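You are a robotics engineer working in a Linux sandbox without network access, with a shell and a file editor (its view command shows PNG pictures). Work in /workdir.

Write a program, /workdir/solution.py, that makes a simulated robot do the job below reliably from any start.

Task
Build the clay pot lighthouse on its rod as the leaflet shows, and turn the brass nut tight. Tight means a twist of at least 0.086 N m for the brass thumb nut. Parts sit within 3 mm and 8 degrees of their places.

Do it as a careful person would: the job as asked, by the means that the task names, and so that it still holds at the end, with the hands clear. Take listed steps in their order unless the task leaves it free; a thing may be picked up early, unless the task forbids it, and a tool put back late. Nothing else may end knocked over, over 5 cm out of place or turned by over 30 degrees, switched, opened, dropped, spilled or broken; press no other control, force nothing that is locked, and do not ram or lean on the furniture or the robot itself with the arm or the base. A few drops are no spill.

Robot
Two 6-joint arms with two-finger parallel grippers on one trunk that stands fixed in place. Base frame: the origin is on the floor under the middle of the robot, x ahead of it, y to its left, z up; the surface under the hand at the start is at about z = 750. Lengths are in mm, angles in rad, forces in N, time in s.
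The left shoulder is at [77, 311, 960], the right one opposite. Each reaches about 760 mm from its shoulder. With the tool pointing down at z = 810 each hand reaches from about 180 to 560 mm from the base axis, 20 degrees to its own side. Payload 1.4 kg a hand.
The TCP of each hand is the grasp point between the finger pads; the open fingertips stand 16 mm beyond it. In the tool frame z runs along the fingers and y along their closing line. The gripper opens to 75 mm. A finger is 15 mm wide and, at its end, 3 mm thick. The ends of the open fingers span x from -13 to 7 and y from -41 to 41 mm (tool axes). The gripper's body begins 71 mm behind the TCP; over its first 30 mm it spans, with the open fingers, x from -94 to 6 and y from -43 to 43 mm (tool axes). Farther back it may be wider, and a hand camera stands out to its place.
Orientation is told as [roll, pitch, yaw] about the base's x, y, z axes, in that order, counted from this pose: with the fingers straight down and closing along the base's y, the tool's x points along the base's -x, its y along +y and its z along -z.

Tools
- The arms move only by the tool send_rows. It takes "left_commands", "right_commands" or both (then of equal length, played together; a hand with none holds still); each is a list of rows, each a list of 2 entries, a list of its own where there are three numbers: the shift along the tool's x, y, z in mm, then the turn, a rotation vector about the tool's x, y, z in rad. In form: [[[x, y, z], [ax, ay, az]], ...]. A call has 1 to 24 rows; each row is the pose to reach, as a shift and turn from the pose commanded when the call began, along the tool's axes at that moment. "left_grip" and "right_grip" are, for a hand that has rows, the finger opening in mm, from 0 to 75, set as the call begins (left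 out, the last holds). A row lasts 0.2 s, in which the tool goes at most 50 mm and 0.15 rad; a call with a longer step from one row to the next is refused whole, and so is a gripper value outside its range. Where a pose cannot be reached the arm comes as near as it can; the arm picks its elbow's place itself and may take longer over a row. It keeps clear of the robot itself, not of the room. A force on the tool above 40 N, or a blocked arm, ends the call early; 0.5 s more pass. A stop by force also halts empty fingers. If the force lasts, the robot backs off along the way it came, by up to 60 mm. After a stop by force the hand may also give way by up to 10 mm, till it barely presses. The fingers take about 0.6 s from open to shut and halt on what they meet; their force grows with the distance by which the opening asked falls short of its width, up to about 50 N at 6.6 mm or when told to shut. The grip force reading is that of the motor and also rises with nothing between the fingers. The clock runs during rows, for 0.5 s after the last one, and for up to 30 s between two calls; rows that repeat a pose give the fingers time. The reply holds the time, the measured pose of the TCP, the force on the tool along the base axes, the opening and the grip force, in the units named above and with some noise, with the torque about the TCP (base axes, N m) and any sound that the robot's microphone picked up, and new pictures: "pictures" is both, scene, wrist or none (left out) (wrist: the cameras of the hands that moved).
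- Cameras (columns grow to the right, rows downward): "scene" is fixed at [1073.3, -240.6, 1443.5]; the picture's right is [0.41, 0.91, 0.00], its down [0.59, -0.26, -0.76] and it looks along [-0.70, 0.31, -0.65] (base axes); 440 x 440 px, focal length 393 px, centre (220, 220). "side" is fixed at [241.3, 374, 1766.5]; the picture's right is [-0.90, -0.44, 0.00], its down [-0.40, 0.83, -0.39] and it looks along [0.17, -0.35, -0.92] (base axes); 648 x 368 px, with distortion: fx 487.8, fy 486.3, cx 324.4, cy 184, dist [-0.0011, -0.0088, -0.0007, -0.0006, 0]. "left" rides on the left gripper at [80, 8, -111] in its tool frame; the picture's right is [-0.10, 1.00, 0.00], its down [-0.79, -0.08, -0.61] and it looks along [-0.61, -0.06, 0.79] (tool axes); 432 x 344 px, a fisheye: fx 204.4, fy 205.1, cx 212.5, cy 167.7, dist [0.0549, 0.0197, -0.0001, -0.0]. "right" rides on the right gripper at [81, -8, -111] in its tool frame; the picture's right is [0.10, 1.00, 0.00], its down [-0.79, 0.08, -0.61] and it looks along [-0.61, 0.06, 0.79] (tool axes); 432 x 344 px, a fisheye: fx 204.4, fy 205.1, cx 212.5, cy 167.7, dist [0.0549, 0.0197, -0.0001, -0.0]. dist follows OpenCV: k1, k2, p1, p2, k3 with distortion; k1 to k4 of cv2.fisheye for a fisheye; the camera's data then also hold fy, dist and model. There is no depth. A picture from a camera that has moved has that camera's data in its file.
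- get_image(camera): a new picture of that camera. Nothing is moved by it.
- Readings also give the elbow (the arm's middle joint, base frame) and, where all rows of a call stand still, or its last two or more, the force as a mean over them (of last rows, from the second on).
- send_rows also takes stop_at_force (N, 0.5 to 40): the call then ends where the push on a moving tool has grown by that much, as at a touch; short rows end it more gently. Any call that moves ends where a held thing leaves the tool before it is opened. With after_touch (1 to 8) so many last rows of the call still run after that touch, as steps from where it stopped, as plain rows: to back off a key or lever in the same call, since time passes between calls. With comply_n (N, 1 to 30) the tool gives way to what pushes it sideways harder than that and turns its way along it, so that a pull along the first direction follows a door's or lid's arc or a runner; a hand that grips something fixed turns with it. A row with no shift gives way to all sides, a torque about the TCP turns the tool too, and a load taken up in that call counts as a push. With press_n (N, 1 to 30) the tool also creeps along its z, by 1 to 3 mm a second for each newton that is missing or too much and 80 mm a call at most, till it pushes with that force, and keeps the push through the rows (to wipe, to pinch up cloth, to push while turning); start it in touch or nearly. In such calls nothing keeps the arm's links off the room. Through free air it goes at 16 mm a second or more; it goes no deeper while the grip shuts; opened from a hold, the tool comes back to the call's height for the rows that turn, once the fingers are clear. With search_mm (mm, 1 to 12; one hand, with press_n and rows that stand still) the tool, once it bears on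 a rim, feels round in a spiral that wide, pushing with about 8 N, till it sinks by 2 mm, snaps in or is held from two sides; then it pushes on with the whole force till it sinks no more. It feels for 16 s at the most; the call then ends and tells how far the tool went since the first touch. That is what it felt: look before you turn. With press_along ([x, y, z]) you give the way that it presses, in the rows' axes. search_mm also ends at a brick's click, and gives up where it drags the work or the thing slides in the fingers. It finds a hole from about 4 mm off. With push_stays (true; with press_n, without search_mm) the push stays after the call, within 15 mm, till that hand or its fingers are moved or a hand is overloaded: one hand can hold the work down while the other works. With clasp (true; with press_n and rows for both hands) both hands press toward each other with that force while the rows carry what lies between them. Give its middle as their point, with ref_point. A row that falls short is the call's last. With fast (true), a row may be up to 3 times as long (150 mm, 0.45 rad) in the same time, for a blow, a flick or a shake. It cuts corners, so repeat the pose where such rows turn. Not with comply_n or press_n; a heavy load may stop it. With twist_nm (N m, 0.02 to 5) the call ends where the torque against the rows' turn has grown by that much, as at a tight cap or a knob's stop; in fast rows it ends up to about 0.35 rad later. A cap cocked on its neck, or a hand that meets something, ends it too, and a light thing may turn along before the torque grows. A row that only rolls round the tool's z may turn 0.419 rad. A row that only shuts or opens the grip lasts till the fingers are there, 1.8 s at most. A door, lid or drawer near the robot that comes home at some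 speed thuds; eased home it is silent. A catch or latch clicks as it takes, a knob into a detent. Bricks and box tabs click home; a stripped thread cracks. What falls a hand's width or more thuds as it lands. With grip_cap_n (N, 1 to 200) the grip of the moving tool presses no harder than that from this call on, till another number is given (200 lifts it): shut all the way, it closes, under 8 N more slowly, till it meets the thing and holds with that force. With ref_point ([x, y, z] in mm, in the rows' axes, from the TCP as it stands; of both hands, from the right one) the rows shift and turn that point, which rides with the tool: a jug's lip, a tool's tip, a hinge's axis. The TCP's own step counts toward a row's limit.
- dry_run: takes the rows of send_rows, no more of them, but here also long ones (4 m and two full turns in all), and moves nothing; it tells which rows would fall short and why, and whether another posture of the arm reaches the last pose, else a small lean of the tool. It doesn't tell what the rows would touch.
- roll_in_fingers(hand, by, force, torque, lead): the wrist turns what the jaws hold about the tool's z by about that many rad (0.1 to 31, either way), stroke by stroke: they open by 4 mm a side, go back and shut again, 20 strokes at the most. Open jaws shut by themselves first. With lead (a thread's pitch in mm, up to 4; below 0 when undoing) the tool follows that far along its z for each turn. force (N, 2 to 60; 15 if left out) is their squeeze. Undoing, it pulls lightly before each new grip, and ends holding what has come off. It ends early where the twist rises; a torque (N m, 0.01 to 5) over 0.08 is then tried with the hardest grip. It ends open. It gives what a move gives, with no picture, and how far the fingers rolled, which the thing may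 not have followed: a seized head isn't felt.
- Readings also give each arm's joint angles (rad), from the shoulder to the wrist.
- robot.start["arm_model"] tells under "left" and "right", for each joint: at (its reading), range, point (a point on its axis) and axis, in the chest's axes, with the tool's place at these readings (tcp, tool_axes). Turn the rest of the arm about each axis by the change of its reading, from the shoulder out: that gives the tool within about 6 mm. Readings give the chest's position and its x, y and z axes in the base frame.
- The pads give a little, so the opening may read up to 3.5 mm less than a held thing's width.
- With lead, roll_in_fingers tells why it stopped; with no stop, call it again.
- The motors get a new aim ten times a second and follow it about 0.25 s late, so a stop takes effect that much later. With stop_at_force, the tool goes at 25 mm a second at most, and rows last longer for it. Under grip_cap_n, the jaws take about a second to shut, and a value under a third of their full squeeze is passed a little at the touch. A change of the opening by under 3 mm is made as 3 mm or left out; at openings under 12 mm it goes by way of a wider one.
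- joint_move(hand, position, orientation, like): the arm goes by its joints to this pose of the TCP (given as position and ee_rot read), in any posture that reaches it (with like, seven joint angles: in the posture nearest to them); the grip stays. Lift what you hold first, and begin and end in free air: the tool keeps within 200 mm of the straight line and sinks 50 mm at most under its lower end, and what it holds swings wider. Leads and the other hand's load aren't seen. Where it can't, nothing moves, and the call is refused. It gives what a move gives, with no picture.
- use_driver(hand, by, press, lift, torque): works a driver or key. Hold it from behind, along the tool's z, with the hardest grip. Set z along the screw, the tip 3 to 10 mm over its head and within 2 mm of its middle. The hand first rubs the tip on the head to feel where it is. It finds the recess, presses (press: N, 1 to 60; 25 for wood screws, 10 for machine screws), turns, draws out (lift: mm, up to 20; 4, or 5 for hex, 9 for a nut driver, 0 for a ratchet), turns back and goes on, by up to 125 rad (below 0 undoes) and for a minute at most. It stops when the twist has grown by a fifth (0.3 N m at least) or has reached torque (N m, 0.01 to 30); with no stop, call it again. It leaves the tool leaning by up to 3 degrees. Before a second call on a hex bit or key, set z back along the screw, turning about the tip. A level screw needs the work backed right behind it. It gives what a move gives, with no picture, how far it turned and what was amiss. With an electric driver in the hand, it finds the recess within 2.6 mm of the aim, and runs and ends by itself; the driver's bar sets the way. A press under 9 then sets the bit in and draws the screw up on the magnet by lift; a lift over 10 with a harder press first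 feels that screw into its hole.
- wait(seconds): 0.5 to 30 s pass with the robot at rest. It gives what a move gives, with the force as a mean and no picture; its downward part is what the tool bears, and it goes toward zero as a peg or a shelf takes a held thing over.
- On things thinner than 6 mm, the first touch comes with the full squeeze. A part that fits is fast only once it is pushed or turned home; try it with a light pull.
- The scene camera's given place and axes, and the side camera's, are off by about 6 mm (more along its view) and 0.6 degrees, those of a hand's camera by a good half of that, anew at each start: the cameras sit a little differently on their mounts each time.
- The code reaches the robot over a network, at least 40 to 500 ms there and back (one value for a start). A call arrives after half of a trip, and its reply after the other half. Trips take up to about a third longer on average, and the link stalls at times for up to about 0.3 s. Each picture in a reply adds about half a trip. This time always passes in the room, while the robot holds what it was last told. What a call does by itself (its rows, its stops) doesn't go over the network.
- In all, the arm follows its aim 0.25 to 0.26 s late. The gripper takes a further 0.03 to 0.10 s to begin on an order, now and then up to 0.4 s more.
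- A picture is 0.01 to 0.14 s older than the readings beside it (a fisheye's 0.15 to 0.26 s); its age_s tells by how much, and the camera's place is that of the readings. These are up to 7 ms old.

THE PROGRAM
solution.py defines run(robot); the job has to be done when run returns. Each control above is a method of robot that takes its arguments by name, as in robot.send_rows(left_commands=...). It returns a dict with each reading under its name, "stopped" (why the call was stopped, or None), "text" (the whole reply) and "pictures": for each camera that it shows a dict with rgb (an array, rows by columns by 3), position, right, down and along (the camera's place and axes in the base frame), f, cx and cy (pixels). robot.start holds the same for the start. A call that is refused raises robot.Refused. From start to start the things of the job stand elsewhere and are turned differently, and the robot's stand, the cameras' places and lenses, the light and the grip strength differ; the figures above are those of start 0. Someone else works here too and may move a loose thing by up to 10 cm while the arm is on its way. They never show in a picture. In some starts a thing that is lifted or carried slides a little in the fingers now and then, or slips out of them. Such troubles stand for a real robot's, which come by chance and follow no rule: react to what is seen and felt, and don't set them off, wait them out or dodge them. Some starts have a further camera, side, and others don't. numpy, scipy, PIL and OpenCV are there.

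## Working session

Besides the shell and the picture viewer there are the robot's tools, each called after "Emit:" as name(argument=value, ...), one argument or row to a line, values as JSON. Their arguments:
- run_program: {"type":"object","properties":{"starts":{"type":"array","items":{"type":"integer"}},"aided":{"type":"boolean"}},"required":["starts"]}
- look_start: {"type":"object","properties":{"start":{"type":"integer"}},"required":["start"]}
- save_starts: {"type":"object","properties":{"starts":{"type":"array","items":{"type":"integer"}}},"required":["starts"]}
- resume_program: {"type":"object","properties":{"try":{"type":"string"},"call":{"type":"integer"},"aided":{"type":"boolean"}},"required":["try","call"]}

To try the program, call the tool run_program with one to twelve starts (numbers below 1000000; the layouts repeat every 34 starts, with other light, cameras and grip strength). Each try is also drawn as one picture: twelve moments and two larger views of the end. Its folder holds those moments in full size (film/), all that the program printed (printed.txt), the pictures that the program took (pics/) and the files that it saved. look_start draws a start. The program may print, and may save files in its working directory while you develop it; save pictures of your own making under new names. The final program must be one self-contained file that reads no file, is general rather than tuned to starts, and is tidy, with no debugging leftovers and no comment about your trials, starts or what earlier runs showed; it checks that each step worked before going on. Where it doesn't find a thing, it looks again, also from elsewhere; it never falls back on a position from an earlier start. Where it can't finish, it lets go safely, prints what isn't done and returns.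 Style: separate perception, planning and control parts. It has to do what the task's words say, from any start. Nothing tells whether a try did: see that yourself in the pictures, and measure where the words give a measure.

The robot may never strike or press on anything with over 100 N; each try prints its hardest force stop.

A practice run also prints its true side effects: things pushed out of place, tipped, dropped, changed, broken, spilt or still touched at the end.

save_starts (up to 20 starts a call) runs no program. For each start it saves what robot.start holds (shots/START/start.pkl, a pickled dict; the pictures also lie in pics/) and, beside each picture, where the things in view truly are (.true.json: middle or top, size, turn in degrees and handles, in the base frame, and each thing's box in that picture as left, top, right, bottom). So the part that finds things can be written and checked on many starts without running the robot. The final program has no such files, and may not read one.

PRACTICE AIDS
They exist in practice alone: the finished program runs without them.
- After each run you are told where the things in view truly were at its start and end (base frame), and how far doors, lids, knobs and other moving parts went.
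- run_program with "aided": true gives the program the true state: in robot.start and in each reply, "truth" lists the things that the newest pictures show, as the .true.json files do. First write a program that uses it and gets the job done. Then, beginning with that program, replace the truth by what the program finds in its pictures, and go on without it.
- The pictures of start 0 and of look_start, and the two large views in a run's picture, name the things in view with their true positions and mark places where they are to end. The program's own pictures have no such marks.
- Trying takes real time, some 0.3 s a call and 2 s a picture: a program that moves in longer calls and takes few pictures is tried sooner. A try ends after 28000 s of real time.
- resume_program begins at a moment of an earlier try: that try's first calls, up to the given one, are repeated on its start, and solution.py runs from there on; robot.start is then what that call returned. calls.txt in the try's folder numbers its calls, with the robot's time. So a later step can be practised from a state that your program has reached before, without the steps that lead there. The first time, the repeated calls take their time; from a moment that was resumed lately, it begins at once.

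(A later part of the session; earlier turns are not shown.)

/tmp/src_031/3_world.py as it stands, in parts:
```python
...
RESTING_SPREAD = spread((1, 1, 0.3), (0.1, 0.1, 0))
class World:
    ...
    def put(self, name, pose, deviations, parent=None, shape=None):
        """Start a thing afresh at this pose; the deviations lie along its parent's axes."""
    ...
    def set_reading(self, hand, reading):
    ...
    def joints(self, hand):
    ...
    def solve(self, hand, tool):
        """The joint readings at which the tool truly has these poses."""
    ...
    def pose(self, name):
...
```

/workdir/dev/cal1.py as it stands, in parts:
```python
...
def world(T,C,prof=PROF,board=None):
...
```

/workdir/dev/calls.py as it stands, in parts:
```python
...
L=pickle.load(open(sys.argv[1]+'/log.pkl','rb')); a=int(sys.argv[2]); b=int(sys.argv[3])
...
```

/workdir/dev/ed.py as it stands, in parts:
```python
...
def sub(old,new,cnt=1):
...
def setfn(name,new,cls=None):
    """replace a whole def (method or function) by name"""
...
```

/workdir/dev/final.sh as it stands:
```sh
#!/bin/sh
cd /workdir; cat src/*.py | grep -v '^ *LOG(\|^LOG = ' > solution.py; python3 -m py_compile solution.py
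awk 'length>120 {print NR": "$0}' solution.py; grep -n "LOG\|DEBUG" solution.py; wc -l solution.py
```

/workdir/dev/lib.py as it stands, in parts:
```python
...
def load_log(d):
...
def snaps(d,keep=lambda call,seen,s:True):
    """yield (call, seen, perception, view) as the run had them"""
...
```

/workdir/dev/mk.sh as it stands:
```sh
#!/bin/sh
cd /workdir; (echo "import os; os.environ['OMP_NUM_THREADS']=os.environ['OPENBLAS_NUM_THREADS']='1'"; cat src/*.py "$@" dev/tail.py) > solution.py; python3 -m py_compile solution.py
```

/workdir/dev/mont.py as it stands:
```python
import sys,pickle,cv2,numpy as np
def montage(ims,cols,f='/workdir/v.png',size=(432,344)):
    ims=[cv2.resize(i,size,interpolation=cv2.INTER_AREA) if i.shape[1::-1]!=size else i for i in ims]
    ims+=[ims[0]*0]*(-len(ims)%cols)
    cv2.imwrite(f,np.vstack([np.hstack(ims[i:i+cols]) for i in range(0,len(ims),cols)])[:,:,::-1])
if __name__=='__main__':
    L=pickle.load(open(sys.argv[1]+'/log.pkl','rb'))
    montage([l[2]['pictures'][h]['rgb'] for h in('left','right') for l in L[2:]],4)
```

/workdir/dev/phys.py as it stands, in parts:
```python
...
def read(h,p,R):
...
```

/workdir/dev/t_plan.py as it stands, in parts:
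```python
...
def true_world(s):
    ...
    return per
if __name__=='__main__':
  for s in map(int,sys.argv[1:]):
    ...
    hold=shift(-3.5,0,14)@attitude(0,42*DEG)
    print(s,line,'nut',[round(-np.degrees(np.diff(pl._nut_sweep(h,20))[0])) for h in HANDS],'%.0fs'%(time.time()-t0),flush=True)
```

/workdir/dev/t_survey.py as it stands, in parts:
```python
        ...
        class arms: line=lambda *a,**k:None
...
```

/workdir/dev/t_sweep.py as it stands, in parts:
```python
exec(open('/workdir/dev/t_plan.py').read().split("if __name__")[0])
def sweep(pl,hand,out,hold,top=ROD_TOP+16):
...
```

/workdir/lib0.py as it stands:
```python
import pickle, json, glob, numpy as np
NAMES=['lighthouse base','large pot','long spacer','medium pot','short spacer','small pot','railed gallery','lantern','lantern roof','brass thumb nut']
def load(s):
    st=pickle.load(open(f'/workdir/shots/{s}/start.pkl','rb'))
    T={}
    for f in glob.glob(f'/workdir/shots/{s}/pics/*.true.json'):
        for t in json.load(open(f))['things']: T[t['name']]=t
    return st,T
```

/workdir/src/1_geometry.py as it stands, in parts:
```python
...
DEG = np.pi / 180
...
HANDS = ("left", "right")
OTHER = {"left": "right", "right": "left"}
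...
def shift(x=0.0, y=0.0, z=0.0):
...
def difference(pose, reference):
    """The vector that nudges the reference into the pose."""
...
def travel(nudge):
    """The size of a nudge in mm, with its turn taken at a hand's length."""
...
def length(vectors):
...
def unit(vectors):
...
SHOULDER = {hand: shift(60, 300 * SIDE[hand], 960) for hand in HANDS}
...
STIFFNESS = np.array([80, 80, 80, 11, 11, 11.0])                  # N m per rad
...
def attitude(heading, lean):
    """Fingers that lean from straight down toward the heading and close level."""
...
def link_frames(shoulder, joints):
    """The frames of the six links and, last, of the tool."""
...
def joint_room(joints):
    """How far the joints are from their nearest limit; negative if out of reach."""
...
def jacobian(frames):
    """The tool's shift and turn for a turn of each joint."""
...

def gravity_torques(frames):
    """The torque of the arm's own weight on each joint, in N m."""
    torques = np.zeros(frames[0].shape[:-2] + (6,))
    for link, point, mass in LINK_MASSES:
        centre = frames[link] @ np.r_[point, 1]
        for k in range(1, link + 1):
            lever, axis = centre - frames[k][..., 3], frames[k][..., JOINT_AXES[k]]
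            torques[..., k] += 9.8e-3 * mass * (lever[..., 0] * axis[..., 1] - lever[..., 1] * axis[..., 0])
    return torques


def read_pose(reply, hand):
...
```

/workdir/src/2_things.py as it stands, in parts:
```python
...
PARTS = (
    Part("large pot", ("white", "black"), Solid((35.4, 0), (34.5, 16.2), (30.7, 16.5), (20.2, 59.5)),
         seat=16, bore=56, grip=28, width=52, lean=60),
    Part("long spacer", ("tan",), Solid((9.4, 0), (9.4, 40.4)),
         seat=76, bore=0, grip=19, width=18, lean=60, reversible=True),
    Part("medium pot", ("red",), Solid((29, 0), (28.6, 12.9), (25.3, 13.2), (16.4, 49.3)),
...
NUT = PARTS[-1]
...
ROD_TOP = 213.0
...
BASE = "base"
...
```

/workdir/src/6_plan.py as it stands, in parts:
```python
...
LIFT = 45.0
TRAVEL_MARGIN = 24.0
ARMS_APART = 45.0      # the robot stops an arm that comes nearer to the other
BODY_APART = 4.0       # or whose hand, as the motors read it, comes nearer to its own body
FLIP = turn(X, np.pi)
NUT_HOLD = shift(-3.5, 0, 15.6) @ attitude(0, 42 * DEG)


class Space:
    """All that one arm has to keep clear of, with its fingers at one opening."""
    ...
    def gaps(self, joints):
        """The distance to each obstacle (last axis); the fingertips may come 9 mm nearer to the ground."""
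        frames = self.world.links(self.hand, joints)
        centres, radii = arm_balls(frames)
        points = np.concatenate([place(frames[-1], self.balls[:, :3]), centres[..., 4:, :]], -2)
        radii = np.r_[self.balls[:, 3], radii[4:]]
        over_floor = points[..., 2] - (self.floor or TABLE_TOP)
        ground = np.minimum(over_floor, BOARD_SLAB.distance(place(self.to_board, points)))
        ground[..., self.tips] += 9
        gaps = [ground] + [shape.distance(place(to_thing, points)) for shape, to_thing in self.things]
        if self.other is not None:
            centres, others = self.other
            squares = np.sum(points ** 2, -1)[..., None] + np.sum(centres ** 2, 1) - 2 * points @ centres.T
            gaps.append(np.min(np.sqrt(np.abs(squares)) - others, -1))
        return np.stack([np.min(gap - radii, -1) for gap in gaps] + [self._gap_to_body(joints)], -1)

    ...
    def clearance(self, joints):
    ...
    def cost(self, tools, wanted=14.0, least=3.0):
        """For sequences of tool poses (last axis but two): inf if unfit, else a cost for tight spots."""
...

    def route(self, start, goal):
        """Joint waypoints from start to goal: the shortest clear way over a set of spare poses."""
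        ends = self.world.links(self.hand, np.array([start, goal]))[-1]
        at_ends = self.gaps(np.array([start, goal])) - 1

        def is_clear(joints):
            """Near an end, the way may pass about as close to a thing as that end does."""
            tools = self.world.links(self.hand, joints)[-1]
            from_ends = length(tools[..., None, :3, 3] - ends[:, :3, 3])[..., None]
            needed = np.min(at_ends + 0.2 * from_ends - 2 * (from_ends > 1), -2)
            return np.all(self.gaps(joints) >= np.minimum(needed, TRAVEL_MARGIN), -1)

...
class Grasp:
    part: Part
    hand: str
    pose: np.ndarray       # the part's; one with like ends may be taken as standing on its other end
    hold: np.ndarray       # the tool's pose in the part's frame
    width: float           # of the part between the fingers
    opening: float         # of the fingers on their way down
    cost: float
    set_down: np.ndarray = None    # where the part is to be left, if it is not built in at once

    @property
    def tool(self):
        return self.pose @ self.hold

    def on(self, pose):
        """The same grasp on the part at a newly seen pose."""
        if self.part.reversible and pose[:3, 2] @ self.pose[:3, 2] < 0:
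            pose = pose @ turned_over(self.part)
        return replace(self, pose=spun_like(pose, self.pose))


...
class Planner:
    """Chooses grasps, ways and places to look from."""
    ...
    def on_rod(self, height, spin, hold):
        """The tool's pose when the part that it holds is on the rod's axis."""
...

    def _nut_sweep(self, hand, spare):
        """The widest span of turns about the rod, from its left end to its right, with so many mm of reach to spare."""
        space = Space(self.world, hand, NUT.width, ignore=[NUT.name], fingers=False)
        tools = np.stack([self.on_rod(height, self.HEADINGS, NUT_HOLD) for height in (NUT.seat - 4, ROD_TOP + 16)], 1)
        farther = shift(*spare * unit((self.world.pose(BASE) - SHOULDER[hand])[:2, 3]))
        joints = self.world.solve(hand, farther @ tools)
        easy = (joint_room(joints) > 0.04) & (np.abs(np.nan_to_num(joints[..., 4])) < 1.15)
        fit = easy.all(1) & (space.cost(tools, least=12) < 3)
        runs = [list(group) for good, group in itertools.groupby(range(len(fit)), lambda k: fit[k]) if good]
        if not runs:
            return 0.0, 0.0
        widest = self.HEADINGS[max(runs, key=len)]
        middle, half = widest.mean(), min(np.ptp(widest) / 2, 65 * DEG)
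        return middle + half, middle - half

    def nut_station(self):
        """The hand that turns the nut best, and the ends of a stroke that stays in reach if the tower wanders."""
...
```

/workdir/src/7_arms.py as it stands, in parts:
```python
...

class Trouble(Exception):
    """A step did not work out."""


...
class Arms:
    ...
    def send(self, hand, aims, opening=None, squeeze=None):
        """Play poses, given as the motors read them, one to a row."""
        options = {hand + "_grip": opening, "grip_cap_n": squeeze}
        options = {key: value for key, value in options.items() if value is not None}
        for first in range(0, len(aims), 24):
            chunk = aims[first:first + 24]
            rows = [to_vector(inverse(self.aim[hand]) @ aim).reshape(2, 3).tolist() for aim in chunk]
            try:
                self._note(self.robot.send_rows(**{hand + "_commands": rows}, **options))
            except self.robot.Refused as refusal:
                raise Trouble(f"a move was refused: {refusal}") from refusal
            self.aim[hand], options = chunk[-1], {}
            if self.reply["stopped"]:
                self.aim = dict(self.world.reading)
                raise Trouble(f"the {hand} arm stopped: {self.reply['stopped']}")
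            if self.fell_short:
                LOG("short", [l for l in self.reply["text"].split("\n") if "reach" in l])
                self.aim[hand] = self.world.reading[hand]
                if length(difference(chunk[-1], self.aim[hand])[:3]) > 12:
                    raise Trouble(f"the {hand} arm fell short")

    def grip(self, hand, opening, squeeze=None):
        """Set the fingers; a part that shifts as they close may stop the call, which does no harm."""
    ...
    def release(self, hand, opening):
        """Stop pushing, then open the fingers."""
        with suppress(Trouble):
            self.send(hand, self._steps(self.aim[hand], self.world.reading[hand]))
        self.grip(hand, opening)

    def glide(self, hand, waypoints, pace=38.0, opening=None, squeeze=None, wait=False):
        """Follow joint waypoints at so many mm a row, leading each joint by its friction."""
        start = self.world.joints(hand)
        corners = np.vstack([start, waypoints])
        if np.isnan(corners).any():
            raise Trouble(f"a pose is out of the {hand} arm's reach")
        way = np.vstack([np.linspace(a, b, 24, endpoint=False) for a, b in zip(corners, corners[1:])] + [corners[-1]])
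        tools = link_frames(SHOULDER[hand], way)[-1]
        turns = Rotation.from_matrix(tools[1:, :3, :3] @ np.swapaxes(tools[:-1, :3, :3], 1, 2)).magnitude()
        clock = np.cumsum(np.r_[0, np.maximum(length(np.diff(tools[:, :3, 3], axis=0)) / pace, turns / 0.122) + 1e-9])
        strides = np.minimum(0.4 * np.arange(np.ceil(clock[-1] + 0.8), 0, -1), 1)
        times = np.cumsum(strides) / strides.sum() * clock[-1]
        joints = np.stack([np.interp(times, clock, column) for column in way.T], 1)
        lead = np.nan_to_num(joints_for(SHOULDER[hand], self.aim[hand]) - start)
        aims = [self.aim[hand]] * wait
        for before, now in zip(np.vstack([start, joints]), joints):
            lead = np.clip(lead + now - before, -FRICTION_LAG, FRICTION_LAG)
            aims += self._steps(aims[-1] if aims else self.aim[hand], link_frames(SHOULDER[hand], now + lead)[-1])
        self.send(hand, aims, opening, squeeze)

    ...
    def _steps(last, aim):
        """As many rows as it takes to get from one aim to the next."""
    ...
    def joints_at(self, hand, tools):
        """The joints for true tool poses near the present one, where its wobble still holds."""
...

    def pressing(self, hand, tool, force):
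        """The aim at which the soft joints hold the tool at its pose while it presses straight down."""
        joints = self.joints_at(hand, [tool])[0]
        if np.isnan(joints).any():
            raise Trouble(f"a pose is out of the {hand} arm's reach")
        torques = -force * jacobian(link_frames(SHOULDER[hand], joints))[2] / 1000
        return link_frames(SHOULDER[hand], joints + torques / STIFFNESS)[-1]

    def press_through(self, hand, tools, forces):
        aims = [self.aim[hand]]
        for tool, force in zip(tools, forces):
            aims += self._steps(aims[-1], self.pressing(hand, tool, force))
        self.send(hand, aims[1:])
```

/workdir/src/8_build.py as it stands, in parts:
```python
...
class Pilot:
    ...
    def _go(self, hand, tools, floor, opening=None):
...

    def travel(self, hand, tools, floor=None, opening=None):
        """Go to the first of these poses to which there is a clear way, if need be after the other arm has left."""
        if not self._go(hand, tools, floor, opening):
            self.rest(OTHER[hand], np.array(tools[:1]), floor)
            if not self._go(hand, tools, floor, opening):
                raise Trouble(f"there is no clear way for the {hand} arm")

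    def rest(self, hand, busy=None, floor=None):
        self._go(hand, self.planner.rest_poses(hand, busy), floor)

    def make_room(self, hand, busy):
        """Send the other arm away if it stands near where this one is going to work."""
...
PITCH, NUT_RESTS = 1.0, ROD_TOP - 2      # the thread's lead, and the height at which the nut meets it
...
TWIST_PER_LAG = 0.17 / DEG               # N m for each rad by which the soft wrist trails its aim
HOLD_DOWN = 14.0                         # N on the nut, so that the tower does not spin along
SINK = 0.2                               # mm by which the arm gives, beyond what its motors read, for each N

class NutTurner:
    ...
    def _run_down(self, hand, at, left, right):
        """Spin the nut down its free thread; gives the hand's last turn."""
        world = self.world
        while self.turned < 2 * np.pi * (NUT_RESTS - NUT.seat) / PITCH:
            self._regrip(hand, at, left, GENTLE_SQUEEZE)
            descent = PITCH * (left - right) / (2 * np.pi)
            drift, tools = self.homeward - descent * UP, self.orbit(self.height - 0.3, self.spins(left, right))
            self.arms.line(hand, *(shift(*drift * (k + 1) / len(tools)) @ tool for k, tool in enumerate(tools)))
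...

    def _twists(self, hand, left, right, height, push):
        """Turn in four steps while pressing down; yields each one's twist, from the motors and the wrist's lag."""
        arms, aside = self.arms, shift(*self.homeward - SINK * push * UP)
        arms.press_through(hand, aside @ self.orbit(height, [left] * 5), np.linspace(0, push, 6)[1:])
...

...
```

```bash
cd /workdir && python3 dev/calls.py runs/042_start267 466 483 | cut -c1-200; cat > /tmp/d1.py <<'E'
exec(open('/workdir/dev/lib.py').read())
d='runs/042_start267'; L=load_log(d)
for call,seen,per,v in snaps(d,lambda c,s,_: c==468): pass
w=per.world; pl=Planner(w)
for k in (474,477,479,481,483):
    r=L[k][2]
    if 'left_position' not in r: continue
    for h in HANDS: w.set_reading(h,read_pose(r,h))
    sp=Space(w,'left',50,(),w.joints('right'))
    print(k,w.joints('left'),sp.gaps(w.joints('left')).round(0))
print(L[477][2]['text'][:900])
hand,left,right=pl.nut_station(); print(hand,np.degrees([left,right]))
for spin in np.linspace(left,right,5):
    b=pl.on_rod(NUT_RESTS,spin,NUT_HOLD)
    for t in (b,shift(z=30)@b,shift(z=14)@b@shift(z=-25),b@shift(z=-40)):
        g=w.solve('left',t); print(round(np.degrees(spin)),g,joint_room(g).round(2),sp.gaps(g).round(0)[[0,-2,-1]],sp.clearance(g).round(), sp.route(w.joints('left'),g) is not None)
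E
python3 /tmp/d1.py
```

```text
466 send l 17 42  t820.7 [291.6, 212.8, 974.1] [ 0.04 -0.72  0.48] F [-1.0, 0.3, 1.0] M 0.01 w 42.3 0.0  
467 img right
468 img left
469 send l 1   t823.1 [293.0, 212.6, 973.5] [ 0.04 -0.72  0.48] F [-0.7, 0.1, 0.0] M 0.0 w 42.3 0.1  
470 send l 1 0 200 t825.0 [294.3, 212.7, 973.9] [ 0.04 -0.72  0.48] F [-0.8, -0.7, 0.9] M -0.02 w 21.6 57.7  
471 send l 5   t826.8 [292.4, 211.8, 972.0] [ 0.04 -0.71  0.47] F [-0.5, -0.5, 15.0] M -0.03 w 21.6 58.2  
472 send l 5   t828.7 [293.8, 213.1, 969.7] [ 0.03 -0.7   0.08] F [-2.9, -2.2, 15.3] M 0.07 w 21.6 58.0  
473 send l 5   t830.6 [293.9, 213.8, 969.1] [ 0.01 -0.7  -0.28] F [-2.9, 0.2, 15.2] M 0.01 w 21.6 57.4  
474 send l 5   t831.7 [293.9, 213.9, 969.1] [ 0.01 -0.7  -0.28] F [-2.8, -0.2, 14.4] M 0.01 w 21.6 58.1  
475 send l 1   t832.8 [293.9, 213.9, 969.1] [ 0.01 -0.7  -0.28] F [-1.8, -0.7, 14.4] M 0.03 w 21.6 58.1  
476 send l 1 50  t834.1 [253.9, 229.4, 929.5] [ 0.02 -0.48 -0.3 ] F [0.0, -0.3, 0.9] M 0.03 w 49.6 0.0  
477 send l 6   t835.2 [253.9, 229.5, 929.4] [ 0.02 -0.48 -0.3 ] F [0.0, -0.5, 0.3] M 0.01 w 49.6 0.2  
478 send r 3 75.0  t836.9 [288.6, -3.6, 1003.1] [ 0.07 -0.91  1.52] F [0.8, -0.4, 0.2] M -0.04 w 75.0 0.1  
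479 send r 13   t841.6 [358.1, -376.8, 1057.3] [ 0.03 -0.52  0.15] F [0.4, -0.4, -1.5] M -0.07 w 75.0 0.1  
480 send r 13 75.0  t847.3 [288.6, -4.3, 1002.3] [ 0.06 -0.91  1.52] F [-1.3, -0.8, 0.1] M 0.0 w 75.0 0.0  
481 send r 13   t852.1 [357.9, -379.6, 1056.2] [ 0.02 -0.52  0.16] F [0.9, -0.1, 0.4] M 0.0 w 75.0 0.1  
482 send r 13 75.0  t857.7 [288.6, -4.7, 1001.1] [ 0.07 -0.91  1.52] F [-0.9, -0.8, -0.2] M 0.03 w 75.0 0.1  
483 send r 13   t862.6 [358.2, -377.5, 1057.7] [ 0.03 -0.52  0.15] F [-2.2, 1.3, -1.0] M -0.01 w 75.0 0.1  
474 [-0.39 -0.58  0.82  0.63  0.08 -0.08] [211. 319. 315. 138.  28. 444.  19.  86.  16.  81.  51. 187.  20.  47.  29.  12. 125. 121.  29.]
477 [-0.38 -0.54  0.87  0.76  0.06 -0.07] [169. 338. 316. 108.  -2. 445.  25.  56.  18.  49.  31. 145.  33.  27.  13.  26.  88. 119.  -2.]
479 [-0.38 -0.54  0.88  0.76  0.06 -0.07] [168. 338. 316. 107.  -3. 444.  25.  56.  19.  48.  32. 144.  33.  27.  13.  26.  87. 417.  -2.]
481 [-0.38 -0.54  0.88  0.76  0.06 -0.07] [168. 339. 316. 106.  -3. 444.  26.  55.  19.  48.  32. 144.  33.  27.  14.  26.  87. 418.  -3.]
483 [-0.38 -0.54  0.88  0.76  0.06 -0.07] [167. 339. 316. 105.  -4. 445.  26.  55.  20.  48.  32. 143.  34.  27.  14.  26.  86. 418.  -3.]
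time: 835.2
left_position: [253.9, 229.5, 929.4]
left_ee_rot: [0.024, -0.48, -0.302]
left_force: [0.0, -0.5, 0.3]
left_moment: [0.03, -0.01, 0.01]
left_gripper_width: 49.6
left_finger_force: 0.2
left_joint angles: [0.384, -0.543, 0.0, 2.447, 0.761, 1.632, 0.072]
left_elbow: [-47.9, 344.1, 1185.9]
left hand out of reach, approached as far as the arm can: row 1 (row 1: the arm would meet the robot's body; short by 26.0 mm and 0.105 rad)
right_position: [253.1, -38.6, 1007.1]
right_ee_rot: [0.063, -0.913, 1.265]
right_force: [-0.5, -0.1, 0.7]
right_moment: [-0.01, 0.0, 0.01]
right_gripper_width: 75.0
right_finger_force: 0.0
right_joint angles: [0.747, -0.356, 0.0, 2.222, 0.457, 1.108, -0.346]
right_elbow: [6.9, -349.1, 1206.9]
left joints allow a turn about the tool's z of: [2.443, -2.094]
chest position: [0.0, 0.1, 960.0]
chest axes: [[1.0, 0.0, 0.0], [0.0, 1.0, 0.0], [0.0, 0.0, 1.0]]
left [ 46.25 -83.75]
46 [-0.67 -0.16  0.46  1.21  0.72 -1.42] 0.33 [221. 319. 144.] 12.0 False
46 [-0.67 -0.16  0.34  1.33  0.72 -1.42] 0.21 [251. 317. 154.] 29.0 False
46 [-0.74 -0.15  0.31  1.4   0.72 -1.52] 0.14 [253. 302. 158.] 34.0 False
46 [-0.78 -0.14  0.31  1.43  0.72 -1.57] 0.11 [250. 293. 160.] 37.0 False
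14 [-0.58 -0.46  0.7   0.8   0.5  -0.66] 0.74 [221. 371.  72.] 12.0 True
14 [-0.58 -0.45  0.58  0.91  0.5  -0.66] 0.63 [251. 370.  77.] 29.0 False
14 [-0.65 -0.48  0.58  0.98  0.53 -0.72] 0.56 [253. 363.  71.] 34.0 False
14 [-0.69 -0.5   0.6   1.    0.55 -0.77] 0.53 [250. 360.  68.] 37.0 True
-19 [-0.36 -0.59  0.79  0.65  0.   -0.  ] 0.69 [221. 417.  29.] 12.0 False
-19 [-0.36 -0.58  0.67  0.76  0.   -0.  ] 0.78 [251. 418.  37.] 29.0 False
-19 [-0.36 -0.64  0.68  0.81  0.   -0.  ] 0.73 [253. 418.  25.] 25.0 False
-19 [-0.36 -0.69  0.71  0.83  0.01 -0.01] 0.71 [250. 418.  16.] 16.0 False
-51 [-0.12 -0.48  0.71  0.78 -0.5   0.65] 0.76 [221. 426.  72.] 12.0 False
-51 [-0.12 -0.47  0.59  0.89 -0.5   0.65] 0.65 [251. 426.  76.] 30.0 False
-51 [-0.06 -0.5   0.59  0.95 -0.54  0.71] 0.58 [253. 435.  70.] 34.0 False
-51 [-0.02 -0.52  0.61  0.98 -0.56  0.75] 0.56 [250. 440.  65.] 37.0 False
-84 [-0.03 -0.19  0.48  1.18 -0.75  1.41] 0.36 [221. 440. 150.] 12.0 False
-84 [-0.03 -0.18  0.36  1.3  -0.75  1.41] 0.24 [251. 440. 152.] 30.0 False
-84 [ 0.04 -0.17  0.33  1.37 -0.75  1.51] 0.16 [253. 455. 155.] 34.0 False
-84 [ 0.09 -0.16  0.34  1.4  -0.75  1.56] 0.14 [250. 464. 157.] 37.0 False
```

```bash
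cd /workdir && grep -c "no clear way" runs/03[4-9]_*/trace.txt runs/04*/trace.txt | grep -v ":0"; grep -h " short \[" runs/03[4-9]_*/trace.txt runs/04*/trace.txt | cut -c1-190 | head -20; grep -n "HOLD_DOWN" src/*.py | cut -c1-100; sed -n 108,143p src/1_geometry.py
```

```text
runs/035_start114/trace.txt:1
runs/041_start209/trace.txt:20
runs/041_start220/trace.txt:22
runs/042_start267/trace.txt:21
281/383 short ["right hand out of reach, approached as far as the arm can: row 4 (row 4: the arm would meet the robot's body; short by 3.0 mm and 0.0 rad)"]
286/390 short ["right hand out of reach, approached as far as the arm can: row 3 (row 3: the arm would meet the robot's body; short by 8.0 mm and 0.0 rad)"]
292/404 short ["left hand out of reach, approached as far as the arm can: row 4 (row 4: the arm would meet the robot's body; short by 4.0 mm and 0.0 rad)"]
294/405 short ["left hand out of reach, approached as far as the arm can: row 1 (row 1: the arm would meet the robot's body; short by 6.0 mm and 0.0 rad)"]
295/406 short ["left hand out of reach, approached as far as the arm can: row 1 (row 1: the arm would meet the robot's body; short by 6.0 mm and 0.0 rad)"]
296/407 short ["left hand out of reach, approached as far as the arm can: row 1 (row 1: the arm would meet the robot's body; short by 6.0 mm and 0.0 rad)"]
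297/408 short ["left hand out of reach, approached as far as the arm can: row 1 (row 1: the arm would meet the robot's body; short by 6.0 mm and 0.0 rad)"]
298/409 short ["left hand out of reach, approached as far as the arm can: row 1 (row 1: the arm would meet the robot's body; short by 6.0 mm and 0.0 rad)"]
299/410 short ["left hand out of reach, approached as far as the arm can: row 1 (row 1: the arm would meet the robot's body; short by 6.0 mm and 0.0 rad)"]
307/433 short ["right hand out of reach, approached as far as the arm can: row 4 (row 4: the arm would meet the robot's body; short by 6.0 mm and 0.0 rad)"]
309/435 short ["right hand out of reach, approached as far as the arm can: row 1 (row 1: the arm would meet the robot's body; short by 6.0 mm and 0.0 rad)"]
310/436 short ["right hand out of reach, approached as far as the arm can: row 1 (row 1: the arm would meet the robot's body; short by 5.0 mm and 0.0 rad)"]
311/436 short ["right hand out of reach, approached as far as the arm can: row 1 (row 1: the arm would meet the robot's body; short by 6.0 mm and 0.0 rad)"]
312/438 short ["right hand out of reach, approached as far as the arm can: row 1 (row 1: the arm would meet the robot's body; short by 6.0 mm and 0.0 rad)"]
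313/438 short ["right hand out of reach, approached as far as the arm can: row 1 (row 1: the arm would meet the robot's body; short by 6.0 mm and 0.0 rad)"]
314/439 short ["right hand out of reach, approached as far as the arm can: row 1 (row 1: the arm would meet the robot's body; short by 5.0 mm and 0.0 rad)"]
313/448 short ["right hand out of reach, approached as far as the arm can: row 1 (row 1: the arm would meet the robot's body; short by 4.0 mm and 0.0 rad)"]
185/249 short ["right hand out of reach, approached as far as the arm can: row 5 (row 5: the arm would meet the robot's body; short by 5.0 mm and 0.0 rad)"]
187/250 short ["right hand out of reach, approached as far as the arm can: row 1 (row 1: the arm would meet the robot's body; short by 6.0 mm and 0.0 rad)"]
288/402 short ['left hand out of reach, approached as far as the arm can: row 4 (row 4: the arm would meet the other arm; short by 6.0 mm and 0.0 rad)']
src/8_build.py:462:HOLD_DOWN = 14.0                         # N on the nut, so that the tower does n
src/8_build.py:592:            for (at, twist), offset in zip(self._twists(hand, left, right, height
src/8_build.py:599:            easing = np.linspace(HOLD_DOWN, 0, 4)[1:]
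src/8_build.py:600:            self.arms.press_through(hand, self.orbit(height - SINK * HOLD_DOWN, [
def spun_like(pose, model):
    """The pose turned about its own z till its x points as nearly as it can like the model's."""
    x, y, _ = pose[:3, :3].T @ model[:3, 0]
    return pose @ turn(Z, np.arctan2(y, x))


# --- The arms -----------------------------------------------------------------

TOOL_DOWN = np.diag([-1.0, 1, -1, 1])
JOINT_AXES = (Z, Y, Y, Y, Z, X)
LINKS = [shift(*v) for v in ((0, 0, 0), (20, 0, 0), (0, 0, 264), (245, 0, 60), (74, 0, 0), (0, 0, 0))]
FLANGE = shift(166.3, 0, -44) @ turn(Y, np.pi / 2)
SHOULDER = {hand: shift(60, 300 * SIDE[hand], 960) for hand in HANDS}
JOINT_LOW = np.array([-2.2, -1.536, -1.22, -1.536, -1.536, -2.059])
JOINT_HIGH = np.array([2.2, 2.059, 1.483, 1.536, 1.536, 2.059])
STIFFNESS = np.array([80, 80, 80, 11, 11, 11.0])                  # N m per rad
FRICTION_LAG = np.array([0.1, 0.4, 0.25, 0.4, 0.25, 0.15]) * DEG  # a joint trails its aim by this
LINK_MASSES = ((1, (0, 0, 132), 1.2), (1, (0, 0, 264), 0.3), (2, (122, 0, 30), 0.6),
               (2, (245, 0, 60), 0.4), (3, (74, 0, 0), 0.4), (5, (60, 0, 0), 0.7))
FULL_OPENING = 75.0


def attitude(heading, lean):
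    """Fingers that lean from straight down toward the heading and close level."""
    return turn(Z, heading) @ turn(Y, -np.asarray(lean)) @ TOOL_DOWN


def link_frames(shoulder, joints):
    """The frames of the six links and, last, of the tool."""
    frames, frame = [], shoulder
    for k, (link, axis) in enumerate(zip(LINKS, JOINT_AXES)):
        frame = frame @ link @ turn(axis, joints[..., k])
        frames.append(frame)
    return frames + [frame @ FLANGE]
```

```bash
cd /workdir && grep -n "^def travel" -A4 src/1_geometry.py && cat > /tmp/e43.py <<'E'
exec(open('/workdir/dev/ed.py').read())
sub('''def gravity_torques(frames):''','''def pressing_aim(joints, force):
    """The aim at which the soft joints stay at these angles while the tool presses straight down."""
    return joints - force * jacobian(link_frames(np.eye(4), joints))[2] / 1000 / STIFFNESS


def gravity_torques(frames):''')
sub('''HOLD_DOWN = 14.0                         # N on the nut, so that the tower does not spin along
''','')
sub('''NUT_HOLD = shift(-3.5, 0, 15.6) @ attitude(0, 42 * DEG)
''','''NUT_HOLD = shift(-3.5, 0, 15.6) @ attitude(0, 42 * DEG)
HOLD_DOWN = 14.0       # N on the nut as it is tightened, so that the tower does not spin along
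''')
sub('''TRAVEL_MARGIN = 24.0
''','''TRAVEL_MARGIN, NARROW_MARGIN = 24.0, 8.0
''')
sub('_gap_to_body','gap_to_body',2)
sub('''    def route(self, start, goal):''','''    def route(self, start, goal, margin):''')
sub('np.minimum(needed, TRAVEL_MARGIN)','np.minimum(needed, margin)')
setfn('_nut_sweep','''    def _nut_sweep(self, hand, spare):
        """The widest span of turns about the rod, from its left end to its right, with so many mm of reach to spare."""
        space = Space(self.world, hand, NUT.width, ignore=[NUT.name], fingers=False)
        tools = np.stack([self.on_rod(height, self.HEADINGS, NUT_HOLD) for height in (NUT.seat - 4, ROD_TOP + 16)], 1)
        away = spare * unit((self.world.pose(BASE) - SHOULDER[hand])[:2, 3])
        far, near = self.world.solve(hand, shift(*away) @ tools), self.world.solve(hand, shift(*-away) @ tools[:, 0])
        pressing = np.array([pressing_aim(joints, HOLD_DOWN) for joints in np.nan_to_num(near)])
        fit = np.all((joint_room(far) > 0.04) & (np.abs(np.nan_to_num(far[..., 4])) < 1.15), 1)
        fit &= (space.cost(tools, least=12) < 3) & (space.gap_to_body(pressing) > 2)
        runs = [list(group) for good, group in itertools.groupby(range(len(fit)), lambda k: fit[k]) if good]
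        if not runs:
            return 0.0, 0.0
        widest = self.HEADINGS[max(runs, key=len)]
        middle, half = widest.mean(), min(np.ptp(widest) / 2, 65 * DEG)
        return middle + half, middle - half
''')
setfn('pressing','''    def press_through(self, hand, tools, forces):
        """Go through these poses, pressing straight down with so many N at each."""
        aims = [self.aim[hand]]
        for joints, force in zip(self.joints_at(hand, tools), forces):
            if np.isnan(joints).any():
                raise Trouble(f"a pose is out of the {hand} arm's reach")
            aims += self._steps(aims[-1], link_frames(SHOULDER[hand], pressing_aim(joints, force))[-1])
        self.send(hand, aims[1:])
''')
sub('''

    def press_through(self, hand, tools, forces):
        aims = [self.aim[hand]]
        for tool, force in zip(tools, forces):
            aims += self._steps(aims[-1], self.pressing(hand, tool, force))
        self.send(hand, aims[1:])''','')
sub('''                self.aim[hand] = self.world.reading[hand]
                if length(difference(chunk[-1], self.aim[hand])[:3]) > 12:
                    raise Trouble(f"the {hand} arm fell short")
''','''                self._guess_aim(hand)
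                if travel(difference(chunk[-1], self.aim[hand])) > 14:
                    raise Trouble(f"the {hand} arm fell short")

    def _guess_aim(self, hand):
        """Where the arm has not got to its aim, the reading and the push tell what the motors aim at instead."""
        push = self.reply[hand + "_force"][2]
        self.aim[hand] = link_frames(SHOULDER[hand], pressing_aim(self.world.joints(hand), push * (push > 6)))[-1]
''')
sub('''            self.send(hand, self._steps(self.aim[hand], self.world.reading[hand]))
        self.grip(hand, opening)
''','''            self.send(hand, self._steps(self.aim[hand], self.world.reading[hand]))
        self.grip(hand, opening)
        self._guess_aim(hand)
''')
setfn('_go','''    def _go(self, hand, tools, floor, opening=None, margin=TRAVEL_MARGIN):
        space = self.space(hand, floor, opening=opening)
        for goal in self.world.solve(hand, np.reshape(tools[:5], (-1, 4, 4))):
            if joint_room(goal) > 0 and space.clearance(goal) > 0:
                way = space.route(self.world.joints(hand), goal, margin)
                if way is not None:
                    self.arms.glide(hand, way[1:], FULL_PACE * margin / TRAVEL_MARGIN, opening)
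                    return True
        return False
''')
setfn('travel','''    def travel(self, hand, tools, floor=None, opening=None):
        """Go to the first of these poses to which there is a clear way.

        If need be the other arm leaves first, and where all things are known a narrow way is taken slowly.
        """
        if not self._go(hand, tools, floor, opening):
            self.rest(OTHER[hand], np.array(tools[:1]), floor)
            margins = [TRAVEL_MARGIN] + [NARROW_MARGIN] * (floor is None)
            if not any(self._go(hand, tools, floor, opening, margin) for margin in margins):
                raise Trouble(f"there is no clear way for the {hand} arm")
''',cls='Pilot')
sub('pace=38.0','pace=FULL_PACE')
sub('''class Trouble(Exception):''','''FULL_PACE = 38.0      # mm a row


class Trouble(Exception):''')
sub('''    @property
    def homeward(self):
        """A small shift of the hand that draws the tower back if it has wandered."""
        return np.r_[np.clip(0.5 * (self.home - self.world.pose(BASE)[:2, 3]), -3, 3), 0]
''','''    def homeward(self, most):
        """A shift of the hand, by so many mm at most, that draws the tower back if it has wandered."""
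        way = np.r_[0.8 * (self.home - self.world.pose(BASE)[:2, 3]), 0]
        return way * most / max(length(way), most)
''')
sub('self.homeward - descent','self.homeward(8) - descent')
sub('self.homeward - SINK','self.homeward(3) - SINK')
E
python3 /tmp/e43.py; grep -n "\.route(\|\.pressing(" src/*.py dev/t_plan.py; sh dev/final.sh; python3 dev/lint.py; sh dev/mk.sh; cat > /tmp/d2.py <<'E'
exec(open('/workdir/dev/t_plan.py').read().split("if __name__")[0])
for s in range(34):
    per=true_world(s); w=per.world; pl=Planner(w)
    for p in PARTS: w.put(p.name,w.pose(BASE)@shift(z=p.seat),RESTING_SPREAD,BASE)
    h,l,r=pl.nut_station(); out=[(h[0],round(np.degrees(l-r)))]
    B=w.pose(BASE); u=unit((B-SHOULDER[h])[:2,3])
    for o in (-80,-40,40,80):
        w.anchor[BASE]=shift(*o*u)@B; h2,l,r=pl.nut_station(); out.append((h2[0],round(np.degrees(l-r))))
    if s in (0,5,6,7,13,16,25,29,31): print(s,round(length((B-SHOULDER[h])[:2,3])),out)
    else: print(s,out[0],end=' ')
E
python3 /tmp/d2.py
```

```text
76:def travel(nudge):
77-    """The size of a nudge in mm, with its turn taken at a hand's length."""
78-    return length(nudge[:3]) + 200 * length(nudge[3:])
79-
80-
src/8_build.py:22:                way = space.route(self.world.joints(hand), goal, margin)
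2478 solution.py
unused global run
unused def run
unused local outline _eye 307
0 499 [('l', 112), ('l', 130), ('l', 130), ('l', 75), ('l', 53)]
1 ('l', 130) 2 ('r', 130) 3 ('l', 105) 4 ('r', 130) 5 523 [('r', 90), ('r', 130), ('r', 120), ('r', 60), ('r', 0)]
6 323 [('r', 130), ('r', 53), ('r', 68), ('r', 130), ('r', 130)]
7 344 [('l', 130), ('l', 52), ('l', 130), ('l', 130), ('l', 130)]
8 ('r', 130) 9 ('l', 112) 10 ('r', 97) 11 ('l', 128) 12 ('r', 130) 13 373 [('l', 130), ('l', 130), ('l', 130), ('l', 130), ('l', 130)]
14 ('l', 120) 15 ('l', 105) 16 523 [('l', 90), ('l', 130), ('l', 120), ('l', 60), ('l', 0)]
17 ('l', 112) 18 ('r', 112) 19 ('l', 112) 20 ('r', 112) 21 ('r', 130) 22 ('l', 130) 23 ('l', 128) 24 ('l', 112) 25 359 [('l', 130), ('l', 68), ('l', 130), ('l', 130), ('l', 130)]
26 ('l', 120) 27 ('l', 130) 28 ('r', 130) 29 283 [('l', 68), ('r', 60), ('l', 52), ('l', 130), ('l', 130)]
30 ('l', 112) 31 351 [('l', 130), ('r', 97), ('l', 130), ('l', 130), ('l', 130)]
32 ('r', 130) 33 ('l', 105) 
```

```bash
cd /workdir && cat > /tmp/d3.py <<'E'
exec(open('/workdir/dev/t_plan.py').read().split("if __name__")[0])
per=true_world(29); w=per.world; pl=Planner(w); h='left'
sp=Space(w,h,NUT.width,ignore=[NUT.name],fingers=False)
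B=w.pose(BASE); u=unit((B-SHOULDER[h])[:2,3]); H=np.radians([-50,-35,-20,-5,10])
for o in (0,10,20,30,40):
    J=w.solve(h,shift(*-o*u)@pl.on_rod(NUT.seat-4,H,NUT_HOLD))
    print(o,sp.gap_to_body(J).round(),sp.gap_to_body(np.array([pressing_aim(j,14) for j in J])).round())
d='runs/042_start267'; L=load_log(d)
for call,seen,per,v in snaps(d,lambda c,s,_: c==468): pass
w=per.world; pl=Planner(w); sp=Space(w,h,NUT.width,ignore=[NUT.name],fingers=False)
J=w.solve(h,pl.on_rod(NUT.seat-4,H,NUT_HOLD))
print(w.pose(BASE)[:3,3],sp.gap_to_body(J).round(),sp.gap_to_body(np.array([pressing_aim(j,14) for j in J])).round())
E
python3 /tmp/d3.py; grep -n "sweep\|twist" runs/041_start233/trace.txt | cut -c1-80
```

```text
0 [97. 71. 60. 69. 94.] [64. 33. 21. 31. 60.]
10 [88. 61. 50. 59. 84.] [56. 24. 11. 22. 52.]
20 [79. 52. 40. 50. 75.] [47. 15.  1. 13. 43.]
30 [70. 42. 30. 40. 67.] [39.  6. -8.  4. 35.]
40 [61. 33. 20. 30. 58.] [ 32.  -3. -18.  -5.  28.]
[296.19 211.73 759.45] [69. 41. 29. 38. 64.] [39.  6. -9.  3. 34.]
151:393/452 sweep left [ 50. -80.]
171:523/712 twist [0.02 0.12] 13.6
172:524/713 twist [0.02 0.15] 14.2
173:525/715 twist [0.07 0.2 ] 14.2
174:526/717 twist [0.05 0.21] 13.2
176:534/728 twist [0.07 0.18] 13.6
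177:535/729 twist [0.07 0.16] 14.3
178:536/731 twist [0.08 0.24] 14.2
179:537/732 twist [0.1  0.22] 12.1
181:545/743 twist [0.26 0.31] 13.4
182:546/745 twist [0.33 0.42] 13.6
```

```bash
cd /workdir && cat > /tmp/e44.py <<'E'
exec(open('/workdir/dev/ed.py').read())
sub('''        far, near = self.world.solve(hand, shift(*away) @ tools), self.world.solve(hand, shift(*-away) @ tools[:, 0])
''','''        far = self.world.solve(hand, shift(*away) @ tools)
        near = self.world.solve(hand, shift(*-away / 2) @ tools[:, 0])
''')
E
python3 /tmp/e44.py; python3 /tmp/d2.py; sh dev/final.sh; python3 dev/lint.py; sh dev/mk.sh; cp -r src dev/vers/src_043
```

```text
0 499 [('l', 112), ('l', 130), ('l', 130), ('l', 75), ('l', 53)]
1 ('l', 130) 2 ('r', 130) 3 ('l', 105) 4 ('r', 130) 5 523 [('r', 90), ('r', 130), ('r', 120), ('r', 60), ('r', 0)]
6 323 [('r', 130), ('r', 53), ('r', 130), ('r', 130), ('r', 130)]
7 344 [('l', 130), ('l', 60), ('l', 130), ('l', 130), ('l', 130)]
8 ('r', 130) 9 ('l', 112) 10 ('r', 97) 11 ('l', 128) 12 ('r', 130) 13 373 [('l', 130), ('l', 130), ('l', 130), ('l', 130), ('l', 130)]
14 ('l', 120) 15 ('l', 105) 16 523 [('l', 90), ('l', 130), ('l', 120), ('l', 60), ('l', 0)]
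17 ('l', 112) 18 ('r', 112) 19 ('l', 112) 20 ('r', 112) 21 ('r', 130) 22 ('l', 130) 23 ('l', 128) 24 ('l', 112) 25 359 [('l', 130), ('l', 130), ('l', 130), ('l', 130), ('l', 130)]
26 ('l', 120) 27 ('l', 130) 28 ('r', 130) 29 283 [('l', 130), ('r', 60), ('l', 52), ('l', 130), ('l', 130)]
30 ('l', 112) 31 351 [('l', 130), ('r', 97), ('l', 130), ('l', 130), ('l', 130)]
32 ('r', 130) 33 ('l', 105) 2479 solution.py
unused global run
unused def run
unused local outline _eye 307
```

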